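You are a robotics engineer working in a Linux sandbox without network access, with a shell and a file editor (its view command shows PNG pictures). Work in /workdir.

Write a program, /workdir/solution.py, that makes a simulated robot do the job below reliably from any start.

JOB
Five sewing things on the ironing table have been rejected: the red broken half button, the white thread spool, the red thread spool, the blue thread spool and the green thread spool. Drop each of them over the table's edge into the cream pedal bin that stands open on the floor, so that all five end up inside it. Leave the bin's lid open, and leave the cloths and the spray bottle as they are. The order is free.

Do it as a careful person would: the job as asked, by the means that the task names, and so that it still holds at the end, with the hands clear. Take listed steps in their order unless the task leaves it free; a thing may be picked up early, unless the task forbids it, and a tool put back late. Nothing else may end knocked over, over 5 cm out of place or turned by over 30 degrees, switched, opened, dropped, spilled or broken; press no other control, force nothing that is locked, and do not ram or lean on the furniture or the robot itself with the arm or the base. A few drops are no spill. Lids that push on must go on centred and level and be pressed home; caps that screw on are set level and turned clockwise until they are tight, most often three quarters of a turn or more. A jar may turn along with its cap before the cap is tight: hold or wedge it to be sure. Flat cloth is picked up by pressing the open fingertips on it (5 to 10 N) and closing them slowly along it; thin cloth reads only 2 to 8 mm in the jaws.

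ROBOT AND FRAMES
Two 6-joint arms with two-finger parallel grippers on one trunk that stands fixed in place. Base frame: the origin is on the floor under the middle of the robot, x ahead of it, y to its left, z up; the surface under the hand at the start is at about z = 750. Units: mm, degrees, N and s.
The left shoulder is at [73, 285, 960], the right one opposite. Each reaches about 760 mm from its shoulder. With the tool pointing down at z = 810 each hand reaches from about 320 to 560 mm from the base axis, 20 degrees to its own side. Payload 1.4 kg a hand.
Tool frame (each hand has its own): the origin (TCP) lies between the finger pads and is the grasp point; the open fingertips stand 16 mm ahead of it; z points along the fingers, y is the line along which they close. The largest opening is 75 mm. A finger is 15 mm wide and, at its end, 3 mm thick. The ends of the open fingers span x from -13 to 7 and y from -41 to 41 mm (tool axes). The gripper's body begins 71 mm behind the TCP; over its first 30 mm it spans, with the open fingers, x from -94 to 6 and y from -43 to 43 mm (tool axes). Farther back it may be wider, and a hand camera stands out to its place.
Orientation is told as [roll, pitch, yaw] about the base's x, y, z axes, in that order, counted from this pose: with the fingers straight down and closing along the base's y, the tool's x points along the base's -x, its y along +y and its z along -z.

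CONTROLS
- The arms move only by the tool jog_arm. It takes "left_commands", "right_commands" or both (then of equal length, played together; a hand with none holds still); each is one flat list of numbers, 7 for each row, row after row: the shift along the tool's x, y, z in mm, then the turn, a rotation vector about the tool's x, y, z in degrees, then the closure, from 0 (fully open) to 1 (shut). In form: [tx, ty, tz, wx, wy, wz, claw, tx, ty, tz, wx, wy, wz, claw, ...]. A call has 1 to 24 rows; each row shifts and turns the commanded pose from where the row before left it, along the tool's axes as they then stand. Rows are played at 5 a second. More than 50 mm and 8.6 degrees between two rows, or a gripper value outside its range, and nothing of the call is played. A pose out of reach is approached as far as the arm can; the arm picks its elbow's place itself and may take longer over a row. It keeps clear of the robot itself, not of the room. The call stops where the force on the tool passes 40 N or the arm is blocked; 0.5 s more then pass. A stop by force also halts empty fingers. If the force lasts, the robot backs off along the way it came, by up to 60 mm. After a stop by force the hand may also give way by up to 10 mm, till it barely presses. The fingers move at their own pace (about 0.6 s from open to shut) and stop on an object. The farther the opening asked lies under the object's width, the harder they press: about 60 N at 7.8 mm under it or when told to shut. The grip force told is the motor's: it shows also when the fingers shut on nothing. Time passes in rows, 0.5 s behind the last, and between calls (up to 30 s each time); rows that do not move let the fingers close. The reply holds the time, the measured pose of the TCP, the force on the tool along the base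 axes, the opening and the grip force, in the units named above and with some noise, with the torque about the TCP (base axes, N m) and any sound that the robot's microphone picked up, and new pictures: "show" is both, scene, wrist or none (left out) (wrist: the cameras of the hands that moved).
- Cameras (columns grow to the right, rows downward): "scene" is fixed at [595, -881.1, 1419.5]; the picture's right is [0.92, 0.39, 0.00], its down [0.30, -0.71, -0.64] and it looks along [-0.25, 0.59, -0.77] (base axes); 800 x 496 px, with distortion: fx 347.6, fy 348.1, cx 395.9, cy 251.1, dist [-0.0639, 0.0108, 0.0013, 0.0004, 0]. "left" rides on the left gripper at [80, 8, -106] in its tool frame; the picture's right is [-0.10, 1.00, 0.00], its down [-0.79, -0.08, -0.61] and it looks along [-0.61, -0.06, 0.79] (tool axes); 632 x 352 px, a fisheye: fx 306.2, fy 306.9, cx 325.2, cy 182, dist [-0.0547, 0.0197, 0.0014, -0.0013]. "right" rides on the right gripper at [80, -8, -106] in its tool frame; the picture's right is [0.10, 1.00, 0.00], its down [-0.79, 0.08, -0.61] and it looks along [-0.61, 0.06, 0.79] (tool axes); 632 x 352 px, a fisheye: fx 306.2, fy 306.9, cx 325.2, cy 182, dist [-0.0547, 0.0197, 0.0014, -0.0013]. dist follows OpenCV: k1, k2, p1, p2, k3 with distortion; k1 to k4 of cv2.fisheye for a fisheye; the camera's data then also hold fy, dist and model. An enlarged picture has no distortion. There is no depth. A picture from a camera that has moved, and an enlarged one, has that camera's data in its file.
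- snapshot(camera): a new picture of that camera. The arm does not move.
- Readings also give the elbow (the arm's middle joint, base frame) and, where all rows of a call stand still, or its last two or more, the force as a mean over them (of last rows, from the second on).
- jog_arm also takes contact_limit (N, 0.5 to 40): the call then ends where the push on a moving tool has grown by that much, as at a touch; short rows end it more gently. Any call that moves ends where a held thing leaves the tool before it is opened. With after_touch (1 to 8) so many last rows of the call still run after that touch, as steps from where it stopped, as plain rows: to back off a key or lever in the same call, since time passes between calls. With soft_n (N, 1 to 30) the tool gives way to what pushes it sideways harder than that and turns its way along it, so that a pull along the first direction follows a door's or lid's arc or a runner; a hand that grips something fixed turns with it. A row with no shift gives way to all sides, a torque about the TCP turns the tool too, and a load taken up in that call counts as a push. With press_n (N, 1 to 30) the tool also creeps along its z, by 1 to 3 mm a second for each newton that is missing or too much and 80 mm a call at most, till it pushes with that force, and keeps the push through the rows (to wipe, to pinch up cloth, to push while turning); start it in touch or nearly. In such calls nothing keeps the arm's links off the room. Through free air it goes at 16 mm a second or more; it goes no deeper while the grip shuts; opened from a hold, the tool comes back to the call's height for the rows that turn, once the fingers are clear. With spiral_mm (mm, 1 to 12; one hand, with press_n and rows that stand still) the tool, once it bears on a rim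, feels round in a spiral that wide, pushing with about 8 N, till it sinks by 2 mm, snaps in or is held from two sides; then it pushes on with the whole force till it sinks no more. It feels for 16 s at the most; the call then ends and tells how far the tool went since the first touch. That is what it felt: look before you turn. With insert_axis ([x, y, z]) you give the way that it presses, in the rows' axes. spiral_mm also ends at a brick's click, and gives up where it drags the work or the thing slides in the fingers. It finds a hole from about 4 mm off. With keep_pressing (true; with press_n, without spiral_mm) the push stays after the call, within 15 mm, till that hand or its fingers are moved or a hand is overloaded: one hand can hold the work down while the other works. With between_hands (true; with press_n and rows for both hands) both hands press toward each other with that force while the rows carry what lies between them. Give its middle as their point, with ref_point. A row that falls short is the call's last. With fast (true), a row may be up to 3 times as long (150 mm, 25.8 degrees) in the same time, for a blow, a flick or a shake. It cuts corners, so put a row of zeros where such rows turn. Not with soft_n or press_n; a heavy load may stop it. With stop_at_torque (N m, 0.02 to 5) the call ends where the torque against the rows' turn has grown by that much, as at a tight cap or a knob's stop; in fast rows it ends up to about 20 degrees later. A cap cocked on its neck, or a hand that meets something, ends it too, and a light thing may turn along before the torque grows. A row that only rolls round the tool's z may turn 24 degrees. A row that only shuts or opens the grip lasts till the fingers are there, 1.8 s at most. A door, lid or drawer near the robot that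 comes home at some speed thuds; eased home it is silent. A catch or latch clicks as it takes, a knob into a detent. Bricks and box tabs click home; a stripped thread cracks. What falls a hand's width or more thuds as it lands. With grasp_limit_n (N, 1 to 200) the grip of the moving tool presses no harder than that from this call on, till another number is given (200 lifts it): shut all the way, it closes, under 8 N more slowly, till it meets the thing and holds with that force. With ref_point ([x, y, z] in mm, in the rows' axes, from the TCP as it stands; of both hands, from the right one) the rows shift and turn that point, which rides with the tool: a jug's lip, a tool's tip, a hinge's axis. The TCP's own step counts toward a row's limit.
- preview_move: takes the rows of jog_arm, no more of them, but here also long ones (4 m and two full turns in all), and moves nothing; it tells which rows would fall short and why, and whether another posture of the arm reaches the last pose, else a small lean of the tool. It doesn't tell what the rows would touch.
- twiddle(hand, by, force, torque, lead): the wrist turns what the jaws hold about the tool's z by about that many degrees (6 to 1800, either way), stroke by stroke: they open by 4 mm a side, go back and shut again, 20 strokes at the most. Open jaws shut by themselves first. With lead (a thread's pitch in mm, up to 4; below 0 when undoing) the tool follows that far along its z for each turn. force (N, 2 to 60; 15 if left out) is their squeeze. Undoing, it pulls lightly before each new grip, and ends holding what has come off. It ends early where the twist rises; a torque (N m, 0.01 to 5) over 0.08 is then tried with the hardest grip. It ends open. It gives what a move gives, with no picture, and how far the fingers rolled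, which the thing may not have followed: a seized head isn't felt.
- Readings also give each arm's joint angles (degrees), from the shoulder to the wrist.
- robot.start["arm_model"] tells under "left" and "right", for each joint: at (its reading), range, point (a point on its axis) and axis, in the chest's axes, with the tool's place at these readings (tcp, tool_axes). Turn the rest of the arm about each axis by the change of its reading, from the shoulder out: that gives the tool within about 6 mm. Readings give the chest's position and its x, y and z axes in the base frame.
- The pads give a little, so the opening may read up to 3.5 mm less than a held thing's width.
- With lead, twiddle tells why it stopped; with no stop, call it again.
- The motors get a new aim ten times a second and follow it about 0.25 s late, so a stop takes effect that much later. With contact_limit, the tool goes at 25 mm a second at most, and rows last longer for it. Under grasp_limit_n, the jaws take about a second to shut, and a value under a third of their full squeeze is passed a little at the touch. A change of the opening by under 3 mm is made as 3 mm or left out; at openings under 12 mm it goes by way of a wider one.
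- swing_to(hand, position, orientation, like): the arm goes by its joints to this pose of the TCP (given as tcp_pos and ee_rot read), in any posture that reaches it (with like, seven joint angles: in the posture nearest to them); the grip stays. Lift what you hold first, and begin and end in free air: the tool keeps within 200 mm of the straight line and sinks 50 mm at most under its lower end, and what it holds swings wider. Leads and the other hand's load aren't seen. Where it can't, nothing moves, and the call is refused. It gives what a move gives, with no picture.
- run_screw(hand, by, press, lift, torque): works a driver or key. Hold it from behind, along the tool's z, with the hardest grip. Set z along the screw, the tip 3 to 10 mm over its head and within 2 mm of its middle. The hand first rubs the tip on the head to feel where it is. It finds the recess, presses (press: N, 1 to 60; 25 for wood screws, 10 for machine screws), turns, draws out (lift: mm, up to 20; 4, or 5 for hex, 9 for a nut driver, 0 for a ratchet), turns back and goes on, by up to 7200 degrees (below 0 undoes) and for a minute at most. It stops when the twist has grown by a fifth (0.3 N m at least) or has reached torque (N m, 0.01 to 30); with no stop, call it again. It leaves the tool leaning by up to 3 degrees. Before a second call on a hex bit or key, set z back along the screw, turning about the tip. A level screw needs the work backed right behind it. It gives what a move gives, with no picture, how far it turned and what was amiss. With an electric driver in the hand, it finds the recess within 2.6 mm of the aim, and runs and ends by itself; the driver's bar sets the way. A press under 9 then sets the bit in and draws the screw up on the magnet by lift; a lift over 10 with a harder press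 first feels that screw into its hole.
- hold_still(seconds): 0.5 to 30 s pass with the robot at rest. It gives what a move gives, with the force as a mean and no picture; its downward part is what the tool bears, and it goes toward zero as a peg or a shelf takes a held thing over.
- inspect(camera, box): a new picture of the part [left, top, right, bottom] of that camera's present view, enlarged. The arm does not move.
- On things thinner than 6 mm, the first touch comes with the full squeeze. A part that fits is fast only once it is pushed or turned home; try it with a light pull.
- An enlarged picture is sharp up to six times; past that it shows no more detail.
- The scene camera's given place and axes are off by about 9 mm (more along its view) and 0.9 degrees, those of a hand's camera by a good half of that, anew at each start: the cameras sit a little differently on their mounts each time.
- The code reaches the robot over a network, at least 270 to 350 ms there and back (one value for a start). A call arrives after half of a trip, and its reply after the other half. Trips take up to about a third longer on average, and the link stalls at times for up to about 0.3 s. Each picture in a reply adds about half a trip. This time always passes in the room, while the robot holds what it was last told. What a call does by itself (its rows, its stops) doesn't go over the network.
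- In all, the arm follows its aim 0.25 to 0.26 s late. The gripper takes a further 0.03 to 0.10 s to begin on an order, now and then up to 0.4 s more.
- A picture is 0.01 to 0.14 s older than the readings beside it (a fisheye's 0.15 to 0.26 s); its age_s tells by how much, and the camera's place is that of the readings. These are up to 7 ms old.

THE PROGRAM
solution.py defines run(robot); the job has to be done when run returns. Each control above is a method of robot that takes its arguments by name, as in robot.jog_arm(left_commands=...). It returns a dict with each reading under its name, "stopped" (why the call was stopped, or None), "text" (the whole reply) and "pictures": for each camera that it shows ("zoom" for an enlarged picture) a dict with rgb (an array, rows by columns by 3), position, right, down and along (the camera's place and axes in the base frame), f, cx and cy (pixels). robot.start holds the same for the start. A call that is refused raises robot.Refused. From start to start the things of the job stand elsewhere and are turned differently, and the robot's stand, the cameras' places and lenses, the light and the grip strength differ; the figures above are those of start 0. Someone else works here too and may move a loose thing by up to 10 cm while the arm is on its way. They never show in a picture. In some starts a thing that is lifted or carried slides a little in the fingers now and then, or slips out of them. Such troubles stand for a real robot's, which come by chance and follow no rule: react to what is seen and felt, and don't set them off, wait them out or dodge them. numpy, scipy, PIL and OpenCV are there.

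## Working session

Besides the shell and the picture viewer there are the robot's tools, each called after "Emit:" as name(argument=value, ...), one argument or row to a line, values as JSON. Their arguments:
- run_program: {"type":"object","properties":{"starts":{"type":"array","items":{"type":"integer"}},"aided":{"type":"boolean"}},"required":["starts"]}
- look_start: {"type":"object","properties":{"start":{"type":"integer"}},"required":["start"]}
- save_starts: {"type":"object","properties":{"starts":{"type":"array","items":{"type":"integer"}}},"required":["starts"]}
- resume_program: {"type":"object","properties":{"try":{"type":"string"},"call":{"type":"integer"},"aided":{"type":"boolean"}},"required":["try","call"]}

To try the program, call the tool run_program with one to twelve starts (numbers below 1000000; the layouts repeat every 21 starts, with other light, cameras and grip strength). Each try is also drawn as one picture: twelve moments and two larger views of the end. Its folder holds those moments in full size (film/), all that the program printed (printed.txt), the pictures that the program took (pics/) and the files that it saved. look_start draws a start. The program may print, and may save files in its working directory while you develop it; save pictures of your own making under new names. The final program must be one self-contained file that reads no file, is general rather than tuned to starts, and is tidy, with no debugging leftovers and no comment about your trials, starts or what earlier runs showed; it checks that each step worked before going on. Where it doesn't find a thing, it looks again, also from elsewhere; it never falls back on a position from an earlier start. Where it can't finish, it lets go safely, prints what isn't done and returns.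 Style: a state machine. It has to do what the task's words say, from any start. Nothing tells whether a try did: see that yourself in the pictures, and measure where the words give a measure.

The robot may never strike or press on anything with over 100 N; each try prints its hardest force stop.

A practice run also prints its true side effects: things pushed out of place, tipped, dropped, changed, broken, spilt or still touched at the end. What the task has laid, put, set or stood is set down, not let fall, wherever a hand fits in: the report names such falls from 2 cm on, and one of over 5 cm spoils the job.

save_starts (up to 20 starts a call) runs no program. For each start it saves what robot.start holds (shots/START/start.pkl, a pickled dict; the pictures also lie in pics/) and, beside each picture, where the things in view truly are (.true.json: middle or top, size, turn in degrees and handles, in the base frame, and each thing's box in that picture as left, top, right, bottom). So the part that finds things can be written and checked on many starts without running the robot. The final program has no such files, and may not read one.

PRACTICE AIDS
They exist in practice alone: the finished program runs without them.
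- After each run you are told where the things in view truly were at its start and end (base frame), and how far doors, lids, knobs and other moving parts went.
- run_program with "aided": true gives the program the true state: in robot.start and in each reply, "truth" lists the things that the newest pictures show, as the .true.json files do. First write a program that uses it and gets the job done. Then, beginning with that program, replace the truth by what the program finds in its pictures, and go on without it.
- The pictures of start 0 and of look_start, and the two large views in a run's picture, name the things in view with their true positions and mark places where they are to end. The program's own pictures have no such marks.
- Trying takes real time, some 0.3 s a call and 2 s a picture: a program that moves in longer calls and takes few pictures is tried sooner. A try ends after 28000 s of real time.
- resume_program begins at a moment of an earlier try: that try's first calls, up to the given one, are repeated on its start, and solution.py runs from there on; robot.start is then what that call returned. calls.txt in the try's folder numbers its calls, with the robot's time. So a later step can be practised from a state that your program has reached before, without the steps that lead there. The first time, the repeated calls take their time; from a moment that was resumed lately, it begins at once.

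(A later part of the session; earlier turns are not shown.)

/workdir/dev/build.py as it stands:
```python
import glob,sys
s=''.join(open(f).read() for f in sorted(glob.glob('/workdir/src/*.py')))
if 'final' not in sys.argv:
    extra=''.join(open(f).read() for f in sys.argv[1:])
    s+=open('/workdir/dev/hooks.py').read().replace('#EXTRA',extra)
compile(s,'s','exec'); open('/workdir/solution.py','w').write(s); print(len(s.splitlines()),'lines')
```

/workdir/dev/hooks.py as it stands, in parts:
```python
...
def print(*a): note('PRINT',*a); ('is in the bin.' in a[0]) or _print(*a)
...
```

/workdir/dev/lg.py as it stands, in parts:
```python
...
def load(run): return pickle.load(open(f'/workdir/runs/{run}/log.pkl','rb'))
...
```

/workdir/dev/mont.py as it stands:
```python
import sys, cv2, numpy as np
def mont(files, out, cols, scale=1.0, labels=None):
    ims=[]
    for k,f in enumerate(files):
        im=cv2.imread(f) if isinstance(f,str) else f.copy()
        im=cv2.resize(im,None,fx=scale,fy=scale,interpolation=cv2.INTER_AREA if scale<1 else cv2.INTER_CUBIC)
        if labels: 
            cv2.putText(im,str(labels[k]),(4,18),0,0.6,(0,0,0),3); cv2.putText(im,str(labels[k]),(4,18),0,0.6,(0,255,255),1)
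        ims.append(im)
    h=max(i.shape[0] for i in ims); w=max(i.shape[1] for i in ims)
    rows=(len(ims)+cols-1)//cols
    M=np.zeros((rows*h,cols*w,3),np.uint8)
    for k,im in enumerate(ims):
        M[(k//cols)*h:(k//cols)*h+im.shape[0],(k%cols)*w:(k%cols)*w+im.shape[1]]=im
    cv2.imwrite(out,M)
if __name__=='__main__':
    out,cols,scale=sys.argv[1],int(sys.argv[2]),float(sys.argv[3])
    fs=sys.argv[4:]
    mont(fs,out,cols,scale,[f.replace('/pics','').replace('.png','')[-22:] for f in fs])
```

Emit:
run_program(
  starts=[46,42,43,56],
  aided=true,
)

```text
start 46: the program ran to its end; ended at 658 s after 298 calls; force stops 0; side effects: none; picture: runs/027_start46/film.png
truly, at the start (base frame, mm): thread spool middle [449.0, -289.0, 771.0], turned -48.0 degrees; pedal bin middle [368.0, -523.0, 172.0], turned -140.0 degrees; thread spool middle [421.0, -240.0, 771.0], turned 58.0 degrees; thread spool middle [397.0, -126.0, 771.0], turned -10.0 degrees; thread spool middle [504.0, -162.0, 771.0], turned 179.0 degrees; broken half button middle [495.0, -109.0, 752.0], turned -40.0 degrees; water spray bottle trigger middle [481.0, -432.0, 930.0], turned to -0.0 degrees (shut 0.0, open 20.0); water spray bottle middle [460.0, -410.0, 862.0], turned 135.0 degrees; yellow duster middle [541.0, -328.0, 753.0], its own corners [[544.0, -227.0, 753.0], [445.0, -322.0, 754.0], [536.0, -425.0, 753.0], [636.0, -330.0, 755.0]], 100% lying open
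truly, at the end (base frame, mm): thread spool middle [292.0, -493.0, 38.0], turned -117.0 degrees; pedal bin middle [368.0, -523.0, 172.0], turned -140.0 degrees; thread spool middle [334.0, -475.0, 38.0], turned 151.0 degrees; thread spool middle [425.0, -593.0, 38.0], turned -132.0 degrees; thread spool middle [385.0, -567.0, 45.0], turned 120.0 degrees; broken half button middle [378.0, -546.0, 26.0], turned -138.0 degrees; water spray bottle trigger middle [481.0, -432.0, 930.0], turned to -0.0 degrees (shut 0.0, open 20.0); water spray bottle middle [460.0, -410.0, 862.0], turned 135.0 degrees; yellow duster middle [541.0, -328.0, 753.0], its own corners [[544.0, -227.0, 753.0], [445.0, -322.0, 754.0], [536.0, -425.0, 753.0], [636.0, -330.0, 755.0]], 100% lying open
truly, parts that move: water spray bottle trigger turns from 0 (shut) to 20 (open) degrees: -0 at the start, -0 to -0 on the way, -0 at the end; pedal bin lid turns from 0 (shut) to 94 (open) degrees: 94 at the start, 94 to 94 on the way, 94 at the end; pedal turns from 0 (shut) to 6 (open) degrees: -0 at the start, -0 to -0 on the way, -0 at the end
straddle_spool: the blue thread spool is not between the fingers
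['W the thing is not where it was seen w35.7 p10', 'W carry w20.5 p-7', 'W carry w20.5 p-7', 'N carry w13.3 p-1', 'W the thing is not where it was seen w36.2 p-1', 'N carry w13.0 p-8']
All five things are in the bin.
t 658.3 calls 299

start 42: the program ran to its end; ended at 740 s after 326 calls; force stops 0; side effects: none; picture: runs/027_start42/film.png
truly, at the start (base frame, mm): thread spool middle [414.0, -182.0, 771.0], turned 175.0 degrees; pedal bin middle [293.0, -581.0, 172.0], turned 116.0 degrees; thread spool middle [518.0, 2.0, 771.0], turned -89.0 degrees; thread spool middle [430.0, -14.0, 771.0], turned -165.0 degrees; thread spool middle [291.0, -81.0, 771.0], turned 99.0 degrees; broken half button middle [440.0, -132.0, 752.0], turned -34.0 degrees; water spray bottle trigger middle [411.0, -432.0, 930.0], turned to -0.0 degrees (shut 0.0, open 20.0); water spray bottle middle [389.0, -410.0, 862.0], turned 135.0 degrees; yellow duster middle [470.0, -328.0, 753.0], its own corners [[473.0, -227.0, 753.0], [374.0, -322.0, 754.0], [465.0, -425.0, 753.0], [565.0, -330.0, 755.0]], 100% lying open; blue tray cloth middle [560.0, -438.0, 752.0], its own corners [[579.0, -324.0, 751.0], [571.0, -332.0, 752.0], [578.0, -333.0, 753.0], [583.0, -337.0, 753.0]], 26% lying open; handkerchief middle [672.0, -213.0, 751.0], its own corners [[676.0, -33.0, 751.0], [502.0, -194.0, 752.0], [664.0, -375.0, 752.0], [838.0, -214.0, 751.0]], 100% lying open
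truly, at the end (base frame, mm): thread spool middle [329.0, -649.0, 45.0], turned -18.0 degrees; pedal bin middle [293.0, -581.0, 172.0], turned 116.0 degrees; thread spool middle [246.0, -511.0, 38.0], turned -155.0 degrees; thread spool middle [257.0, -554.0, 38.0], turned 24.0 degrees; thread spool middle [341.0, -608.0, 38.0], turned -147.0 degrees; broken half button middle [281.0, -590.0, 26.0], turned -151.0 degrees; water spray bottle trigger middle [411.0, -432.0, 930.0], turned to -0.0 degrees (shut 0.0, open 20.0); water spray bottle middle [389.0, -410.0, 862.0], turned 135.0 degrees; yellow duster middle [470.0, -328.0, 753.0], its own corners [[473.0, -227.0, 753.0], [374.0, -322.0, 754.0], [465.0, -425.0, 753.0], [565.0, -330.0, 755.0]], 100% lying open; blue tray cloth middle [560.0, -438.0, 752.0], its own corners [[579.0, -324.0, 751.0], [571.0, -332.0, 752.0], [578.0, -333.0, 753.0], [583.0, -337.0, 753.0]], 26% lying open
truly, parts that move: water spray bottle trigger turns from 0 (shut) to 20 (open) degrees: -0 at the start, -0 to -0 on the way, -0 at the end; pedal bin lid turns from 0 (shut) to 94 (open) degrees: 94 at the start, 94 to 94 on the way, 94 at the end; pedal turns from 0 (shut) to 6 (open) degrees: -0 at the start, -0 to -0 on the way, -0 at the end
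['W the red half button is not between the f w35.5 p0', 'W carry w20.4 p-12', 'W carry w20.1 p-12', 'N carry w13.3 p4', 'W carry w20.6 p-11', 'N carry w13.3 p5']
All five things are in the bin.
t 740.1 calls 327

start 43: the program ran to its end; ended at 791 s after 348 calls; force stops 0; side effects: none; picture: runs/027_start43/film.png
truly, at the start (base frame, mm): thread spool middle [381.0, -296.0, 771.0], turned 2.0 degrees; pedal bin middle [230.0, -646.0, 172.0], turned -128.0 degrees; thread spool middle [600.0, -47.0, 771.0], turned -7.0 degrees; thread spool middle [488.0, -113.0, 771.0], turned 53.0 degrees; thread spool middle [356.0, -96.0, 771.0], turned 70.0 degrees; broken half button middle [436.0, -160.0, 752.0], turned -48.0 degrees; water spray bottle trigger middle [446.0, -467.0, 930.0], turned to -0.0 degrees (shut 0.0, open 20.0); water spray bottle middle [424.0, -445.0, 862.0], turned 135.0 degrees; yellow duster middle [505.0, -363.0, 753.0], its own corners [[509.0, -263.0, 753.0], [409.0, -357.0, 754.0], [501.0, -460.0, 753.0], [600.0, -365.0, 755.0]], 100% lying open; blue tray cloth middle [596.0, -473.0, 752.0], its own corners [[615.0, -359.0, 751.0], [606.0, -368.0, 752.0], [613.0, -368.0, 753.0], [619.0, -372.0, 753.0]], 26% lying open
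truly, at the end (base frame, mm): thread spool middle [250.0, -711.0, 45.0], turned -145.0 degrees; pedal bin middle [230.0, -646.0, 172.0], turned -128.0 degrees; thread spool middle [265.0, -632.0, 45.0], turned -177.0 degrees; thread spool middle [149.0, -647.0, 38.0], turned 63.0 degrees; thread spool middle [187.0, -716.0, 38.0], turned 126.0 degrees; broken half button middle [229.0, -644.0, 26.0], turned 106.0 degrees; water spray bottle trigger middle [446.0, -467.0, 930.0], turned to -0.0 degrees (shut 0.0, open 20.0); water spray bottle middle [424.0, -445.0, 862.0], turned 135.0 degrees; yellow duster middle [505.0, -363.0, 753.0], its own corners [[509.0, -263.0, 753.0], [409.0, -357.0, 754.0], [501.0, -460.0, 753.0], [600.0, -365.0, 755.0]], 100% lying open
truly, parts that move: water spray bottle trigger turns from 0 (shut) to 20 (open) degrees: -0 at the start, -0 to -0 on the way, -0 at the end; pedal bin lid turns from 0 (shut) to 94 (open) degrees: 94 at the start, 94 to 94 on the way, 94 at the end; pedal turns from 0 (shut) to 6 (open) degrees: -0 at the start, -0 to -0 on the way, -0 at the end
straddle_spool: the green thread spool is not between the fingers
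['W carry w20.5 p-0', 'W carry w20.9 p0', 'W carry w20.9 p0', 'N carry w13.3 p-0', 'W carry w20.9 p0', 'N carry w13.0 p-0']
All five things are in the bin.
t 790.7 calls 349

start 56: the program ran to its end; ended at 744 s after 325 calls; force stops 0; side effects: none; picture: runs/027_start56/film.png
truly, at the start (base frame, mm): thread spool middle [339.0, -389.0, 771.0], turned 145.0 degrees; pedal bin middle [312.0, -588.0, 172.0], turned 31.0 degrees; thread spool middle [448.0, -149.0, 771.0], turned -128.0 degrees; thread spool middle [331.0, -274.0, 771.0], turned -142.0 degrees; thread spool middle [241.0, -274.0, 771.0], turned 168.0 degrees; broken half button middle [361.0, -224.0, 752.0], turned -68.0 degrees; water spray bottle middle [389.0, -481.0, 862.0], turned 135.0 degrees; water spray bottle trigger middle [411.0, -503.0, 930.0], turned to -0.0 degrees (shut 0.0, open 20.0); yellow duster middle [470.0, -399.0, 753.0], its own corners [[473.0, -298.0, 753.0], [374.0, -393.0, 754.0], [465.0, -496.0, 753.0], [565.0, -401.0, 755.0]], 100% lying open; blue tray cloth middle [560.0, -509.0, 752.0], its own corners [[579.0, -394.0, 751.0], [571.0, -403.0, 752.0], [578.0, -403.0, 753.0], [583.0, -407.0, 753.0]], 26% lying open
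truly, at the end (base frame, mm): thread spool middle [390.0, -566.0, 38.0], turned 3.0 degrees; pedal bin middle [312.0, -588.0, 172.0], turned 31.0 degrees; thread spool middle [296.0, -646.0, 38.0], turned -132.0 degrees; thread spool middle [384.0, -649.0, 38.0], turned 136.0 degrees; broken half button middle [302.0, -619.0, 26.0], turned -93.0 degrees; water spray bottle trigger middle [411.0, -503.0, 930.0], turned to -0.0 degrees (shut 0.0, open 20.0); water spray bottle middle [389.0, -481.0, 862.0], turned 135.0 degrees; yellow duster middle [470.0, -399.0, 753.0], its own corners [[473.0, -298.0, 753.0], [374.0, -393.0, 754.0], [465.0, -496.0, 753.0], [565.0, -401.0, 755.0]], 100% lying open; blue tray cloth middle [560.0, -509.0, 752.0], its own corners [[579.0, -394.0, 751.0], [571.0, -403.0, 752.0], [578.0, -403.0, 753.0], [583.0, -407.0, 753.0]], 26% lying open
truly, parts that move: water spray bottle trigger turns from 0 (shut) to 20 (open) degrees: -0 at the start, -0 to -0 on the way, -0 at the end; pedal bin lid turns from 0 (shut) to 94 (open) degrees: 94 at the start, 94 to 94 on the way, 94 at the end; pedal turns from 0 (shut) to 6 (open) degrees: -0 at the start, -0 to -0 on the way, -0 at the end
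['W carry w20.6 p0', 'W carry w20.6 p0', 'W carry w20.6 p0', 'N carry w13.2 p0', 'W carry w20.6 p-0', 'N carry w13.2 p-0']
All five things are in the bin.
t 744.2 calls 326
```

```bash
cd /workdir/runs; for s in 46 42 43; do echo "== $s"; grep -n -B9 "SETBACK\|PRINT straddle" 027_start$s/log.txt | grep -v "snapshot\|inspect$" | cut -c1-190; done; python - <<'E'
import pickle
for s in (46,42,43,56):
    L=pickle.load(open(f'/workdir/runs/027_start{s}/log.pkl','rb')); last={}; print(s)
    for i,(tag,k,r) in enumerate(L):
        for t in r.get('truth') or []:
            n=t.get('name'); m=t.get('middle')
            if m and ('spool' in n or 'button' in n) and m[2]<775 and m[2]>740:
                key=n+str(t.get('id',''))
                last.setdefault(key,[])
                if not any(abs(m[0]-a)+abs(m[1]-b)<12 for a,b in last[key]):
                    last[key].append(m[:2]); i>0 and print('  ',i,tag,n,m)
E
```

```text
== 46
53-  > plan_grasp [ 0.  -0.  25.8] o56
54-   #21 t=61.0 [ 402.1 -123.6  852.5    0.1   -0.8   25.7] F [0.1, -1.2, 2.1] w 56.0  
56-  > fit standing_outline [ 399.2 -123.2  799. ] -> s[ 397.5 -119.8  794.3] t0 s0.59
57-  > find_spools ['s[ 419.9 -228.3  803.6] t-1 s0.63', 's[ 397.7 -119.6  794. ] t-1 s0.59', 's[ 453.3 -279.7  797.1] t-0 s0.59']
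58-STATE straddle_spool
59-   #23 t=67.2 [ 398.4 -118.4  781.1    0.    -0.1   25.8] F [-0.5, -0.6, 1.4] w 56.0  
61-  > fit standing_outline [ 397.7 -119.6  794. ] -> s[ 413.5 -105.1  789.7] t-0 s0.19
62:PRINT straddle_spool: the blue thread spool is not between the fingers
--
278-  > button_guesses [[ 450.  -171.   753. ] [ 474.  -172.5  753. ] [ 507.  -100.5  753. ] [ 493.5  -60.   753. ]]
280-  > fit button_outline [ 450. -171.  753.] -> b[ 450.9 -171.7  754. ] t-1 s0.08
282-  > fit button_outline [ 474.  -172.5  753. ] -> b[ 478.8 -172.1  751.5] t223 s0.15
284-  > fit button_outline [ 507.  -100.5  753. ] -> b[ 500.8 -102.1  750.3] t54 s0.49
286-  > fit button_outline [493.5 -60.  753. ] -> b[489.5 -63.8 755.7] t346 s0.04
287:SETBACK the thing is not where it was seen
--
449-  > button_guesses [[ 532.5  -58.5  753. ] [ 483.  -163.5  753. ] [ 459.  -162.   753. ] [ 513.  -100.5  753. ]]
451-  > fit button_outline [532.5 -58.5 753. ] -> b[536.4 -58.3 759.6] t177 s0.09
453-  > fit button_outline [ 483.  -163.5  753. ] -> b[ 482.8 -161.8  756.5] t277 s0.15
455-  > fit button_outline [ 459. -162.  753.] -> b[ 455.9 -157.6  755.4] t289 s0.09
457-  > fit button_outline [ 513.  -100.5  753. ] -> b[511.2 -96.5 756.7] t63 s0.15
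458:SETBACK the thing is not where it was seen
== 42
266-  > button_guesses [[ 442.5 -126.   753. ] [ 439.5 -103.5  753. ]]
268-  > fit button_outline [ 442.5 -126.   753. ] -> b[ 440.2 -130.1  753.7] t58 s0.69
269-STATE straddle_button
270-   #132 t=336.2 [ 437.4 -130.4  809.7    0.    -0.4   57.7] F [-8.4, -4.4, 0.7] w 35.5  
271-   #133 t=338.8 [ 440.1 -129.1  778.2   -0.1   -0.7   57.6] F [1.3, 0.3, 0.8] w 35.5  
274-  > fit button_outline [ 440.2 -130.1  753.7] -> b[ 429.7 -134.5  754.5] t141 s0.14
275:SETBACK the red half button is not between the fingers
== 43
54-   #21 t=59.1 [356.1 -89.1 849.    0.3  -1.   35.3] F [0.9, -0.5, 1.9] w 56.2  
56-  > fit standing_outline [352.7 -89.7 796.5] -> s[353.2 -90.6 793.5] t-1 s0.57
57-  > find_spools ['s[353.3 -90.6 793.4] t0 s0.57']
58-STATE straddle_spool
59-   #23 t=65.8 [350.8 -90.7 777.1   0.    0.5  35.6] F [-5.7, -4.3, 1.1] w 56.2  
60-   #24 t=67.2 [352.  -90.3 778.8   0.    0.5  35.8] F [-0.4, -1.0, 0.5] w 56.2  
62-  > fit standing_outline [353.3 -90.6 793.4] -> s[342.8 -91.4 794.4] t-1 s0.13
63:PRINT straddle_spool: the green thread spool is not between the fingers
46
42
43
56
```

View /workdir/runs/027_start56/film.png

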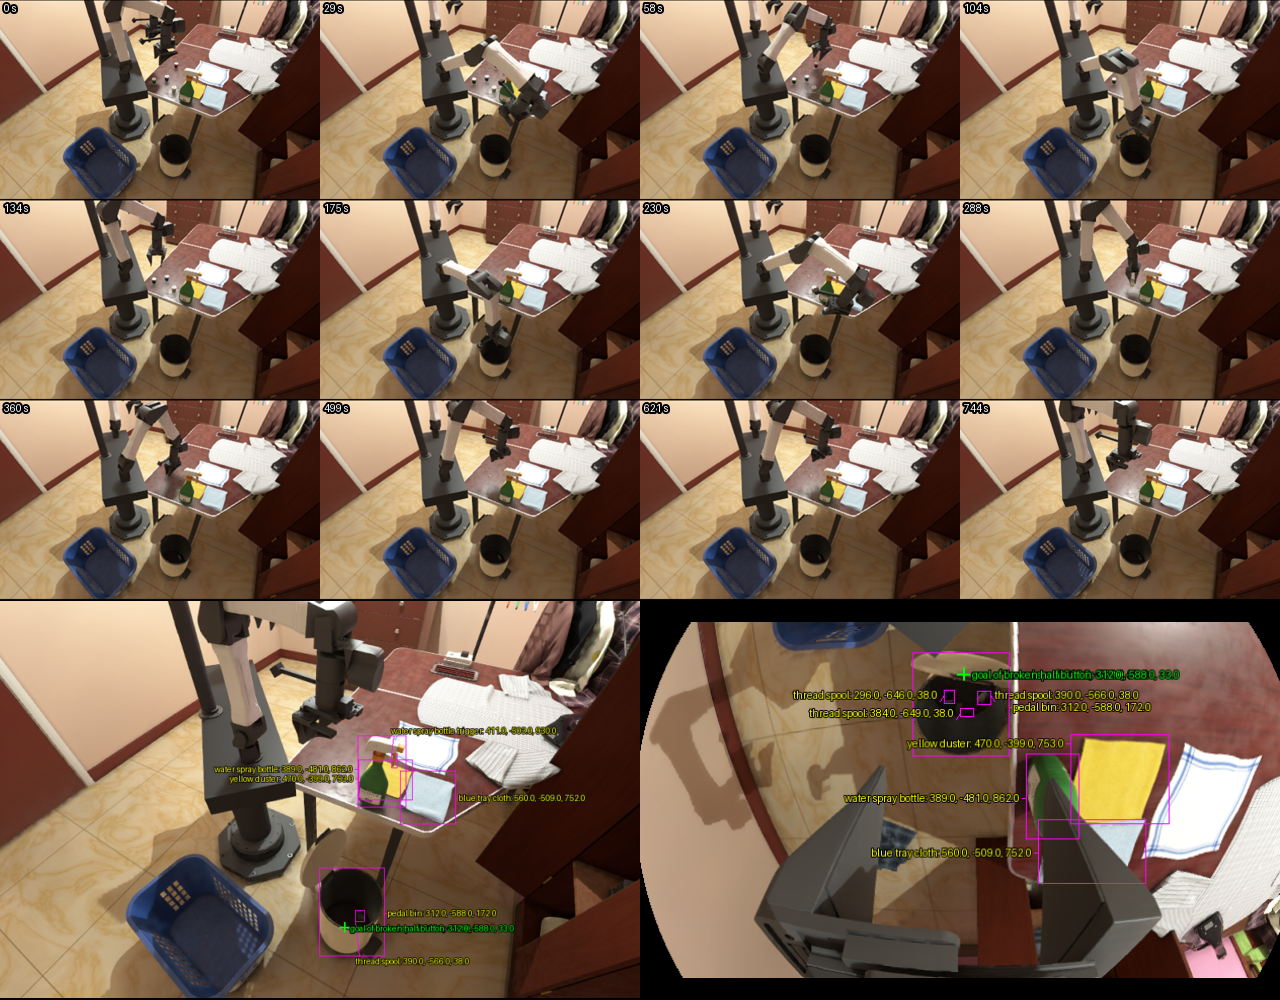

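```bash
cd /workdir/dev; cat > y3.py <<'E'
from lg import *
L=load('027_start56'); t=[r['truth'] for _,_,r in L if r.get('truth')]; print(type(t[0]), str(t[0])[:400])
for s in (46,42,43,56):
    L=load(f'027_start{s}'); seen=[]; print(s)
    for i,(tag,k,r) in enumerate(L):
        T=r.get('truth') or []
        if isinstance(T,dict): T=[x for v in T.values() for x in (v if isinstance(v,list) else [v])]
        for t in T:
            if not isinstance(t,dict): continue
            n=t.get('name') or t.get('what') or ''; m=t.get('middle')
            if m and ('spool' in n or 'button' in n and i<200) and (740<m[2]<775 or (s==56 and m[2]<100)):
                if not any(abs(m[0]-a)+abs(m[1]-b)<20 for a,b in seen):
                    seen.append(m[:2]); i>12 and print('  ',i,tag,n,m)
E
python y3.py; sed -n 268,287p ../runs/027_start46/log.txt | cut -c1-150;  sed -n 440,449p ../runs/027_start46/log.txt | cut -c1-150
```

```text
<class 'list'> [{'name': 'thread spool', 'centre': [339.0, -389.0, 771.0], 'size': [28.0, 28.0, 43.0], 'yaw': 145.0, 'tilt': 0, 'foot_top_z': [750.0, 793.0]}, {'name': 'pedal bin', 'centre': [312.0, -588.0, 172.0], 'size': [250.0, 250.0, 345.0], 'yaw': 31.0, 'tilt': 0, 'foot_top_z': [0.0, 345.0]}, {'name': 'thread spool', 'centre': [448.0, -149.0, 771.0], 'size': [28.0, 28.0, 43.0], 'yaw': -128.0, 'tilt': 0, 'fo
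46
42
43
56
  > find_bottle [ 465. -414.  908.] 0.72
  > find_spools []
  > button_guesses [[ 487.5 -130.5  753. ] [ 657.  -330.   753. ] [ 472.5 -378.   753. ] [ 484.5 -292.5  753. ]]
   #130 inspect
  > fit button_outline [ 487.5 -130.5  753. ] -> b[ 491.9 -127.9  745. ] t53 s0.65
STATE approach
  > plan_grasp [-0.  -3.6 53.2] o36
   #131 t=335.4 [ 489.  -133.9  900.5   -0.5   -4.    52.8] F [-13.0, -6.3, -2.2] w 35.7  
   #132 snapshot
  > find_spools []
  > button_guesses [[ 450.  -171.   753. ] [ 474.  -172.5  753. ] [ 507.  -100.5  753. ] [ 493.5  -60.   753. ]]
   #133 inspect
  > fit button_outline [ 450. -171.  753.] -> b[ 450.9 -171.7  754. ] t-1 s0.08
   #134 inspect
  > fit button_outline [ 474.  -172.5  753. ] -> b[ 478.8 -172.1  751.5] t223 s0.15
   #135 inspect
  > fit button_outline [ 507.  -100.5  753. ] -> b[ 500.8 -102.1  750.3] t54 s0.49
   #136 inspect
  > fit button_outline [493.5 -60.  753. ] -> b[489.5 -63.8 755.7] t346 s0.04
SETBACK the thing is not where it was seen
  > find_spools []
  > button_guesses [[ 490.5 -114.   753. ] [ 474.  -379.5  753. ] [ 655.5 -330.   753. ] [ 721.5 -379.5  753. ]]
   #228 inspect
  > fit button_outline [ 490.5 -114.   753. ] -> b[ 493.1 -111.9  746.4] t49 s0.63
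STATE approach
  > plan_grasp [-0.  -5.  48.7] o36
   #229 t=524.2 [ 486.9 -119.3  901.    -0.5   -5.6   48.2] F [-10.9, -5.7, -2.2] w 36.2  
   #230 snapshot
  > find_spools []
  > button_guesses [[ 532.5  -58.5  753. ] [ 483.  -163.5  753. ] [ 459.  -162.   753. ] [ 513.  -100.5  753. ]]
```

```bash
cd /workdir/dev; sed -i "s/t.get('middle')/t.get('centre')/; s/^L=load('027_start56').*//" y3.py; python y3.py; cat > y4.py <<'E'
from lg import *
L=load('027_start46')
a=[L[i][2]['pictures']['right']['rgb'][...,::-1] for i in (132,230)]
z=[cv2.resize(L[i][2]['pictures']['zoom']['rgb'][...,::-1],(352,352)) for i in (135,234)]
cv2.imwrite('/workdir/view/b46.png',np.vstack([np.hstack([x,y]) for x,y in zip(a,z)]))
for i in (132,230): print([ (t['centre'],t['yaw']) for t in L[i][2]['truth'] if 'button' in t['name']])
E
python y4.py
```

```text
46
   23 straddle_spool thread spool [440.0, -100.0, 771.0]
42
   132 straddle_button broken half button [521.0, -85.0, 752.0]
43
   23 straddle_spool thread spool [338.0, -180.0, 771.0]
56
   47 release thread spool [296.0, -623.0, 38.0]
   70 release thread spool [253.0, -575.0, 38.0]
   70 release thread spool [384.0, -649.0, 38.0]
   116 release thread spool [385.0, -566.0, 38.0]
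   116 release thread spool [296.0, -646.0, 38.0]
[([495.0, -109.0, 752.0], -40.0)]
[([497.0, -91.0, 752.0], -45.0)]
```

View /workdir/view/b46.png

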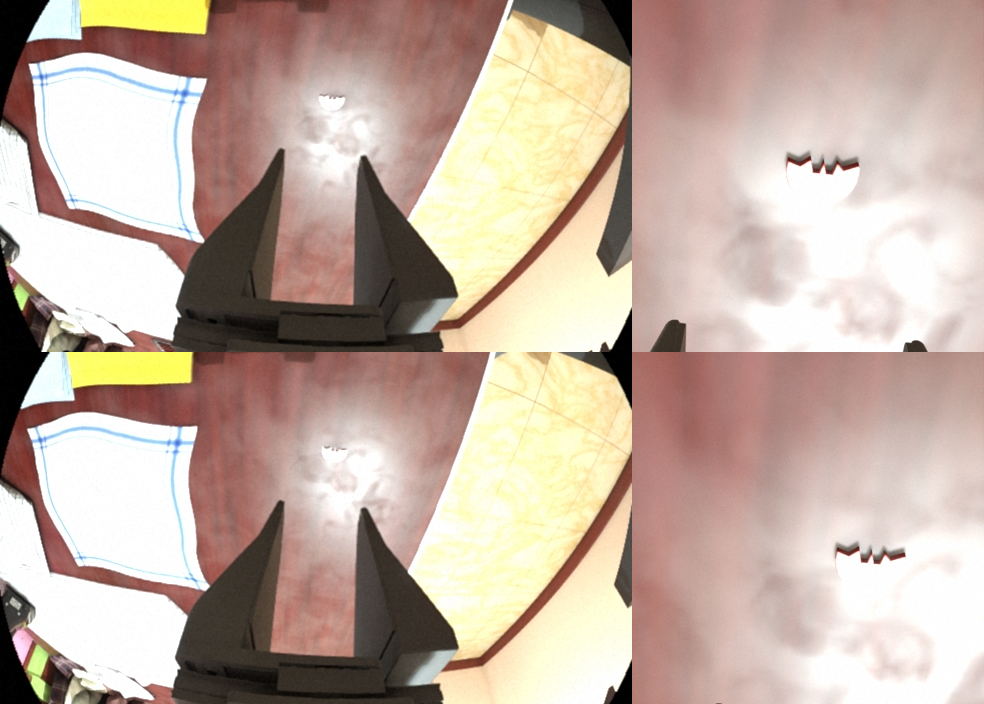

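```bash
cd /workdir/dev; python build.py final; cp ../solution.py final_v3.py; cd ..; python -c "import solution; print('ok')"; awk 'length>110' solution.py | wc -l; grep -n -i "open(\|pickle\|truth\|debug\|todo\b\|start [0-9]" solution.py; python -m pyflakes solution.py 2>/dev/null; diff dev/final_v1.py solution.py | grep -c '^[<>]'; rm -rf __pycache__; rm -f runs/00*/log.pkl runs/011*/log.pkl; df -h /workdir | tail -1
```

```text
1315 lines
ok
0
57
/dev/vda        252G  3.6G   78G   5% /
```

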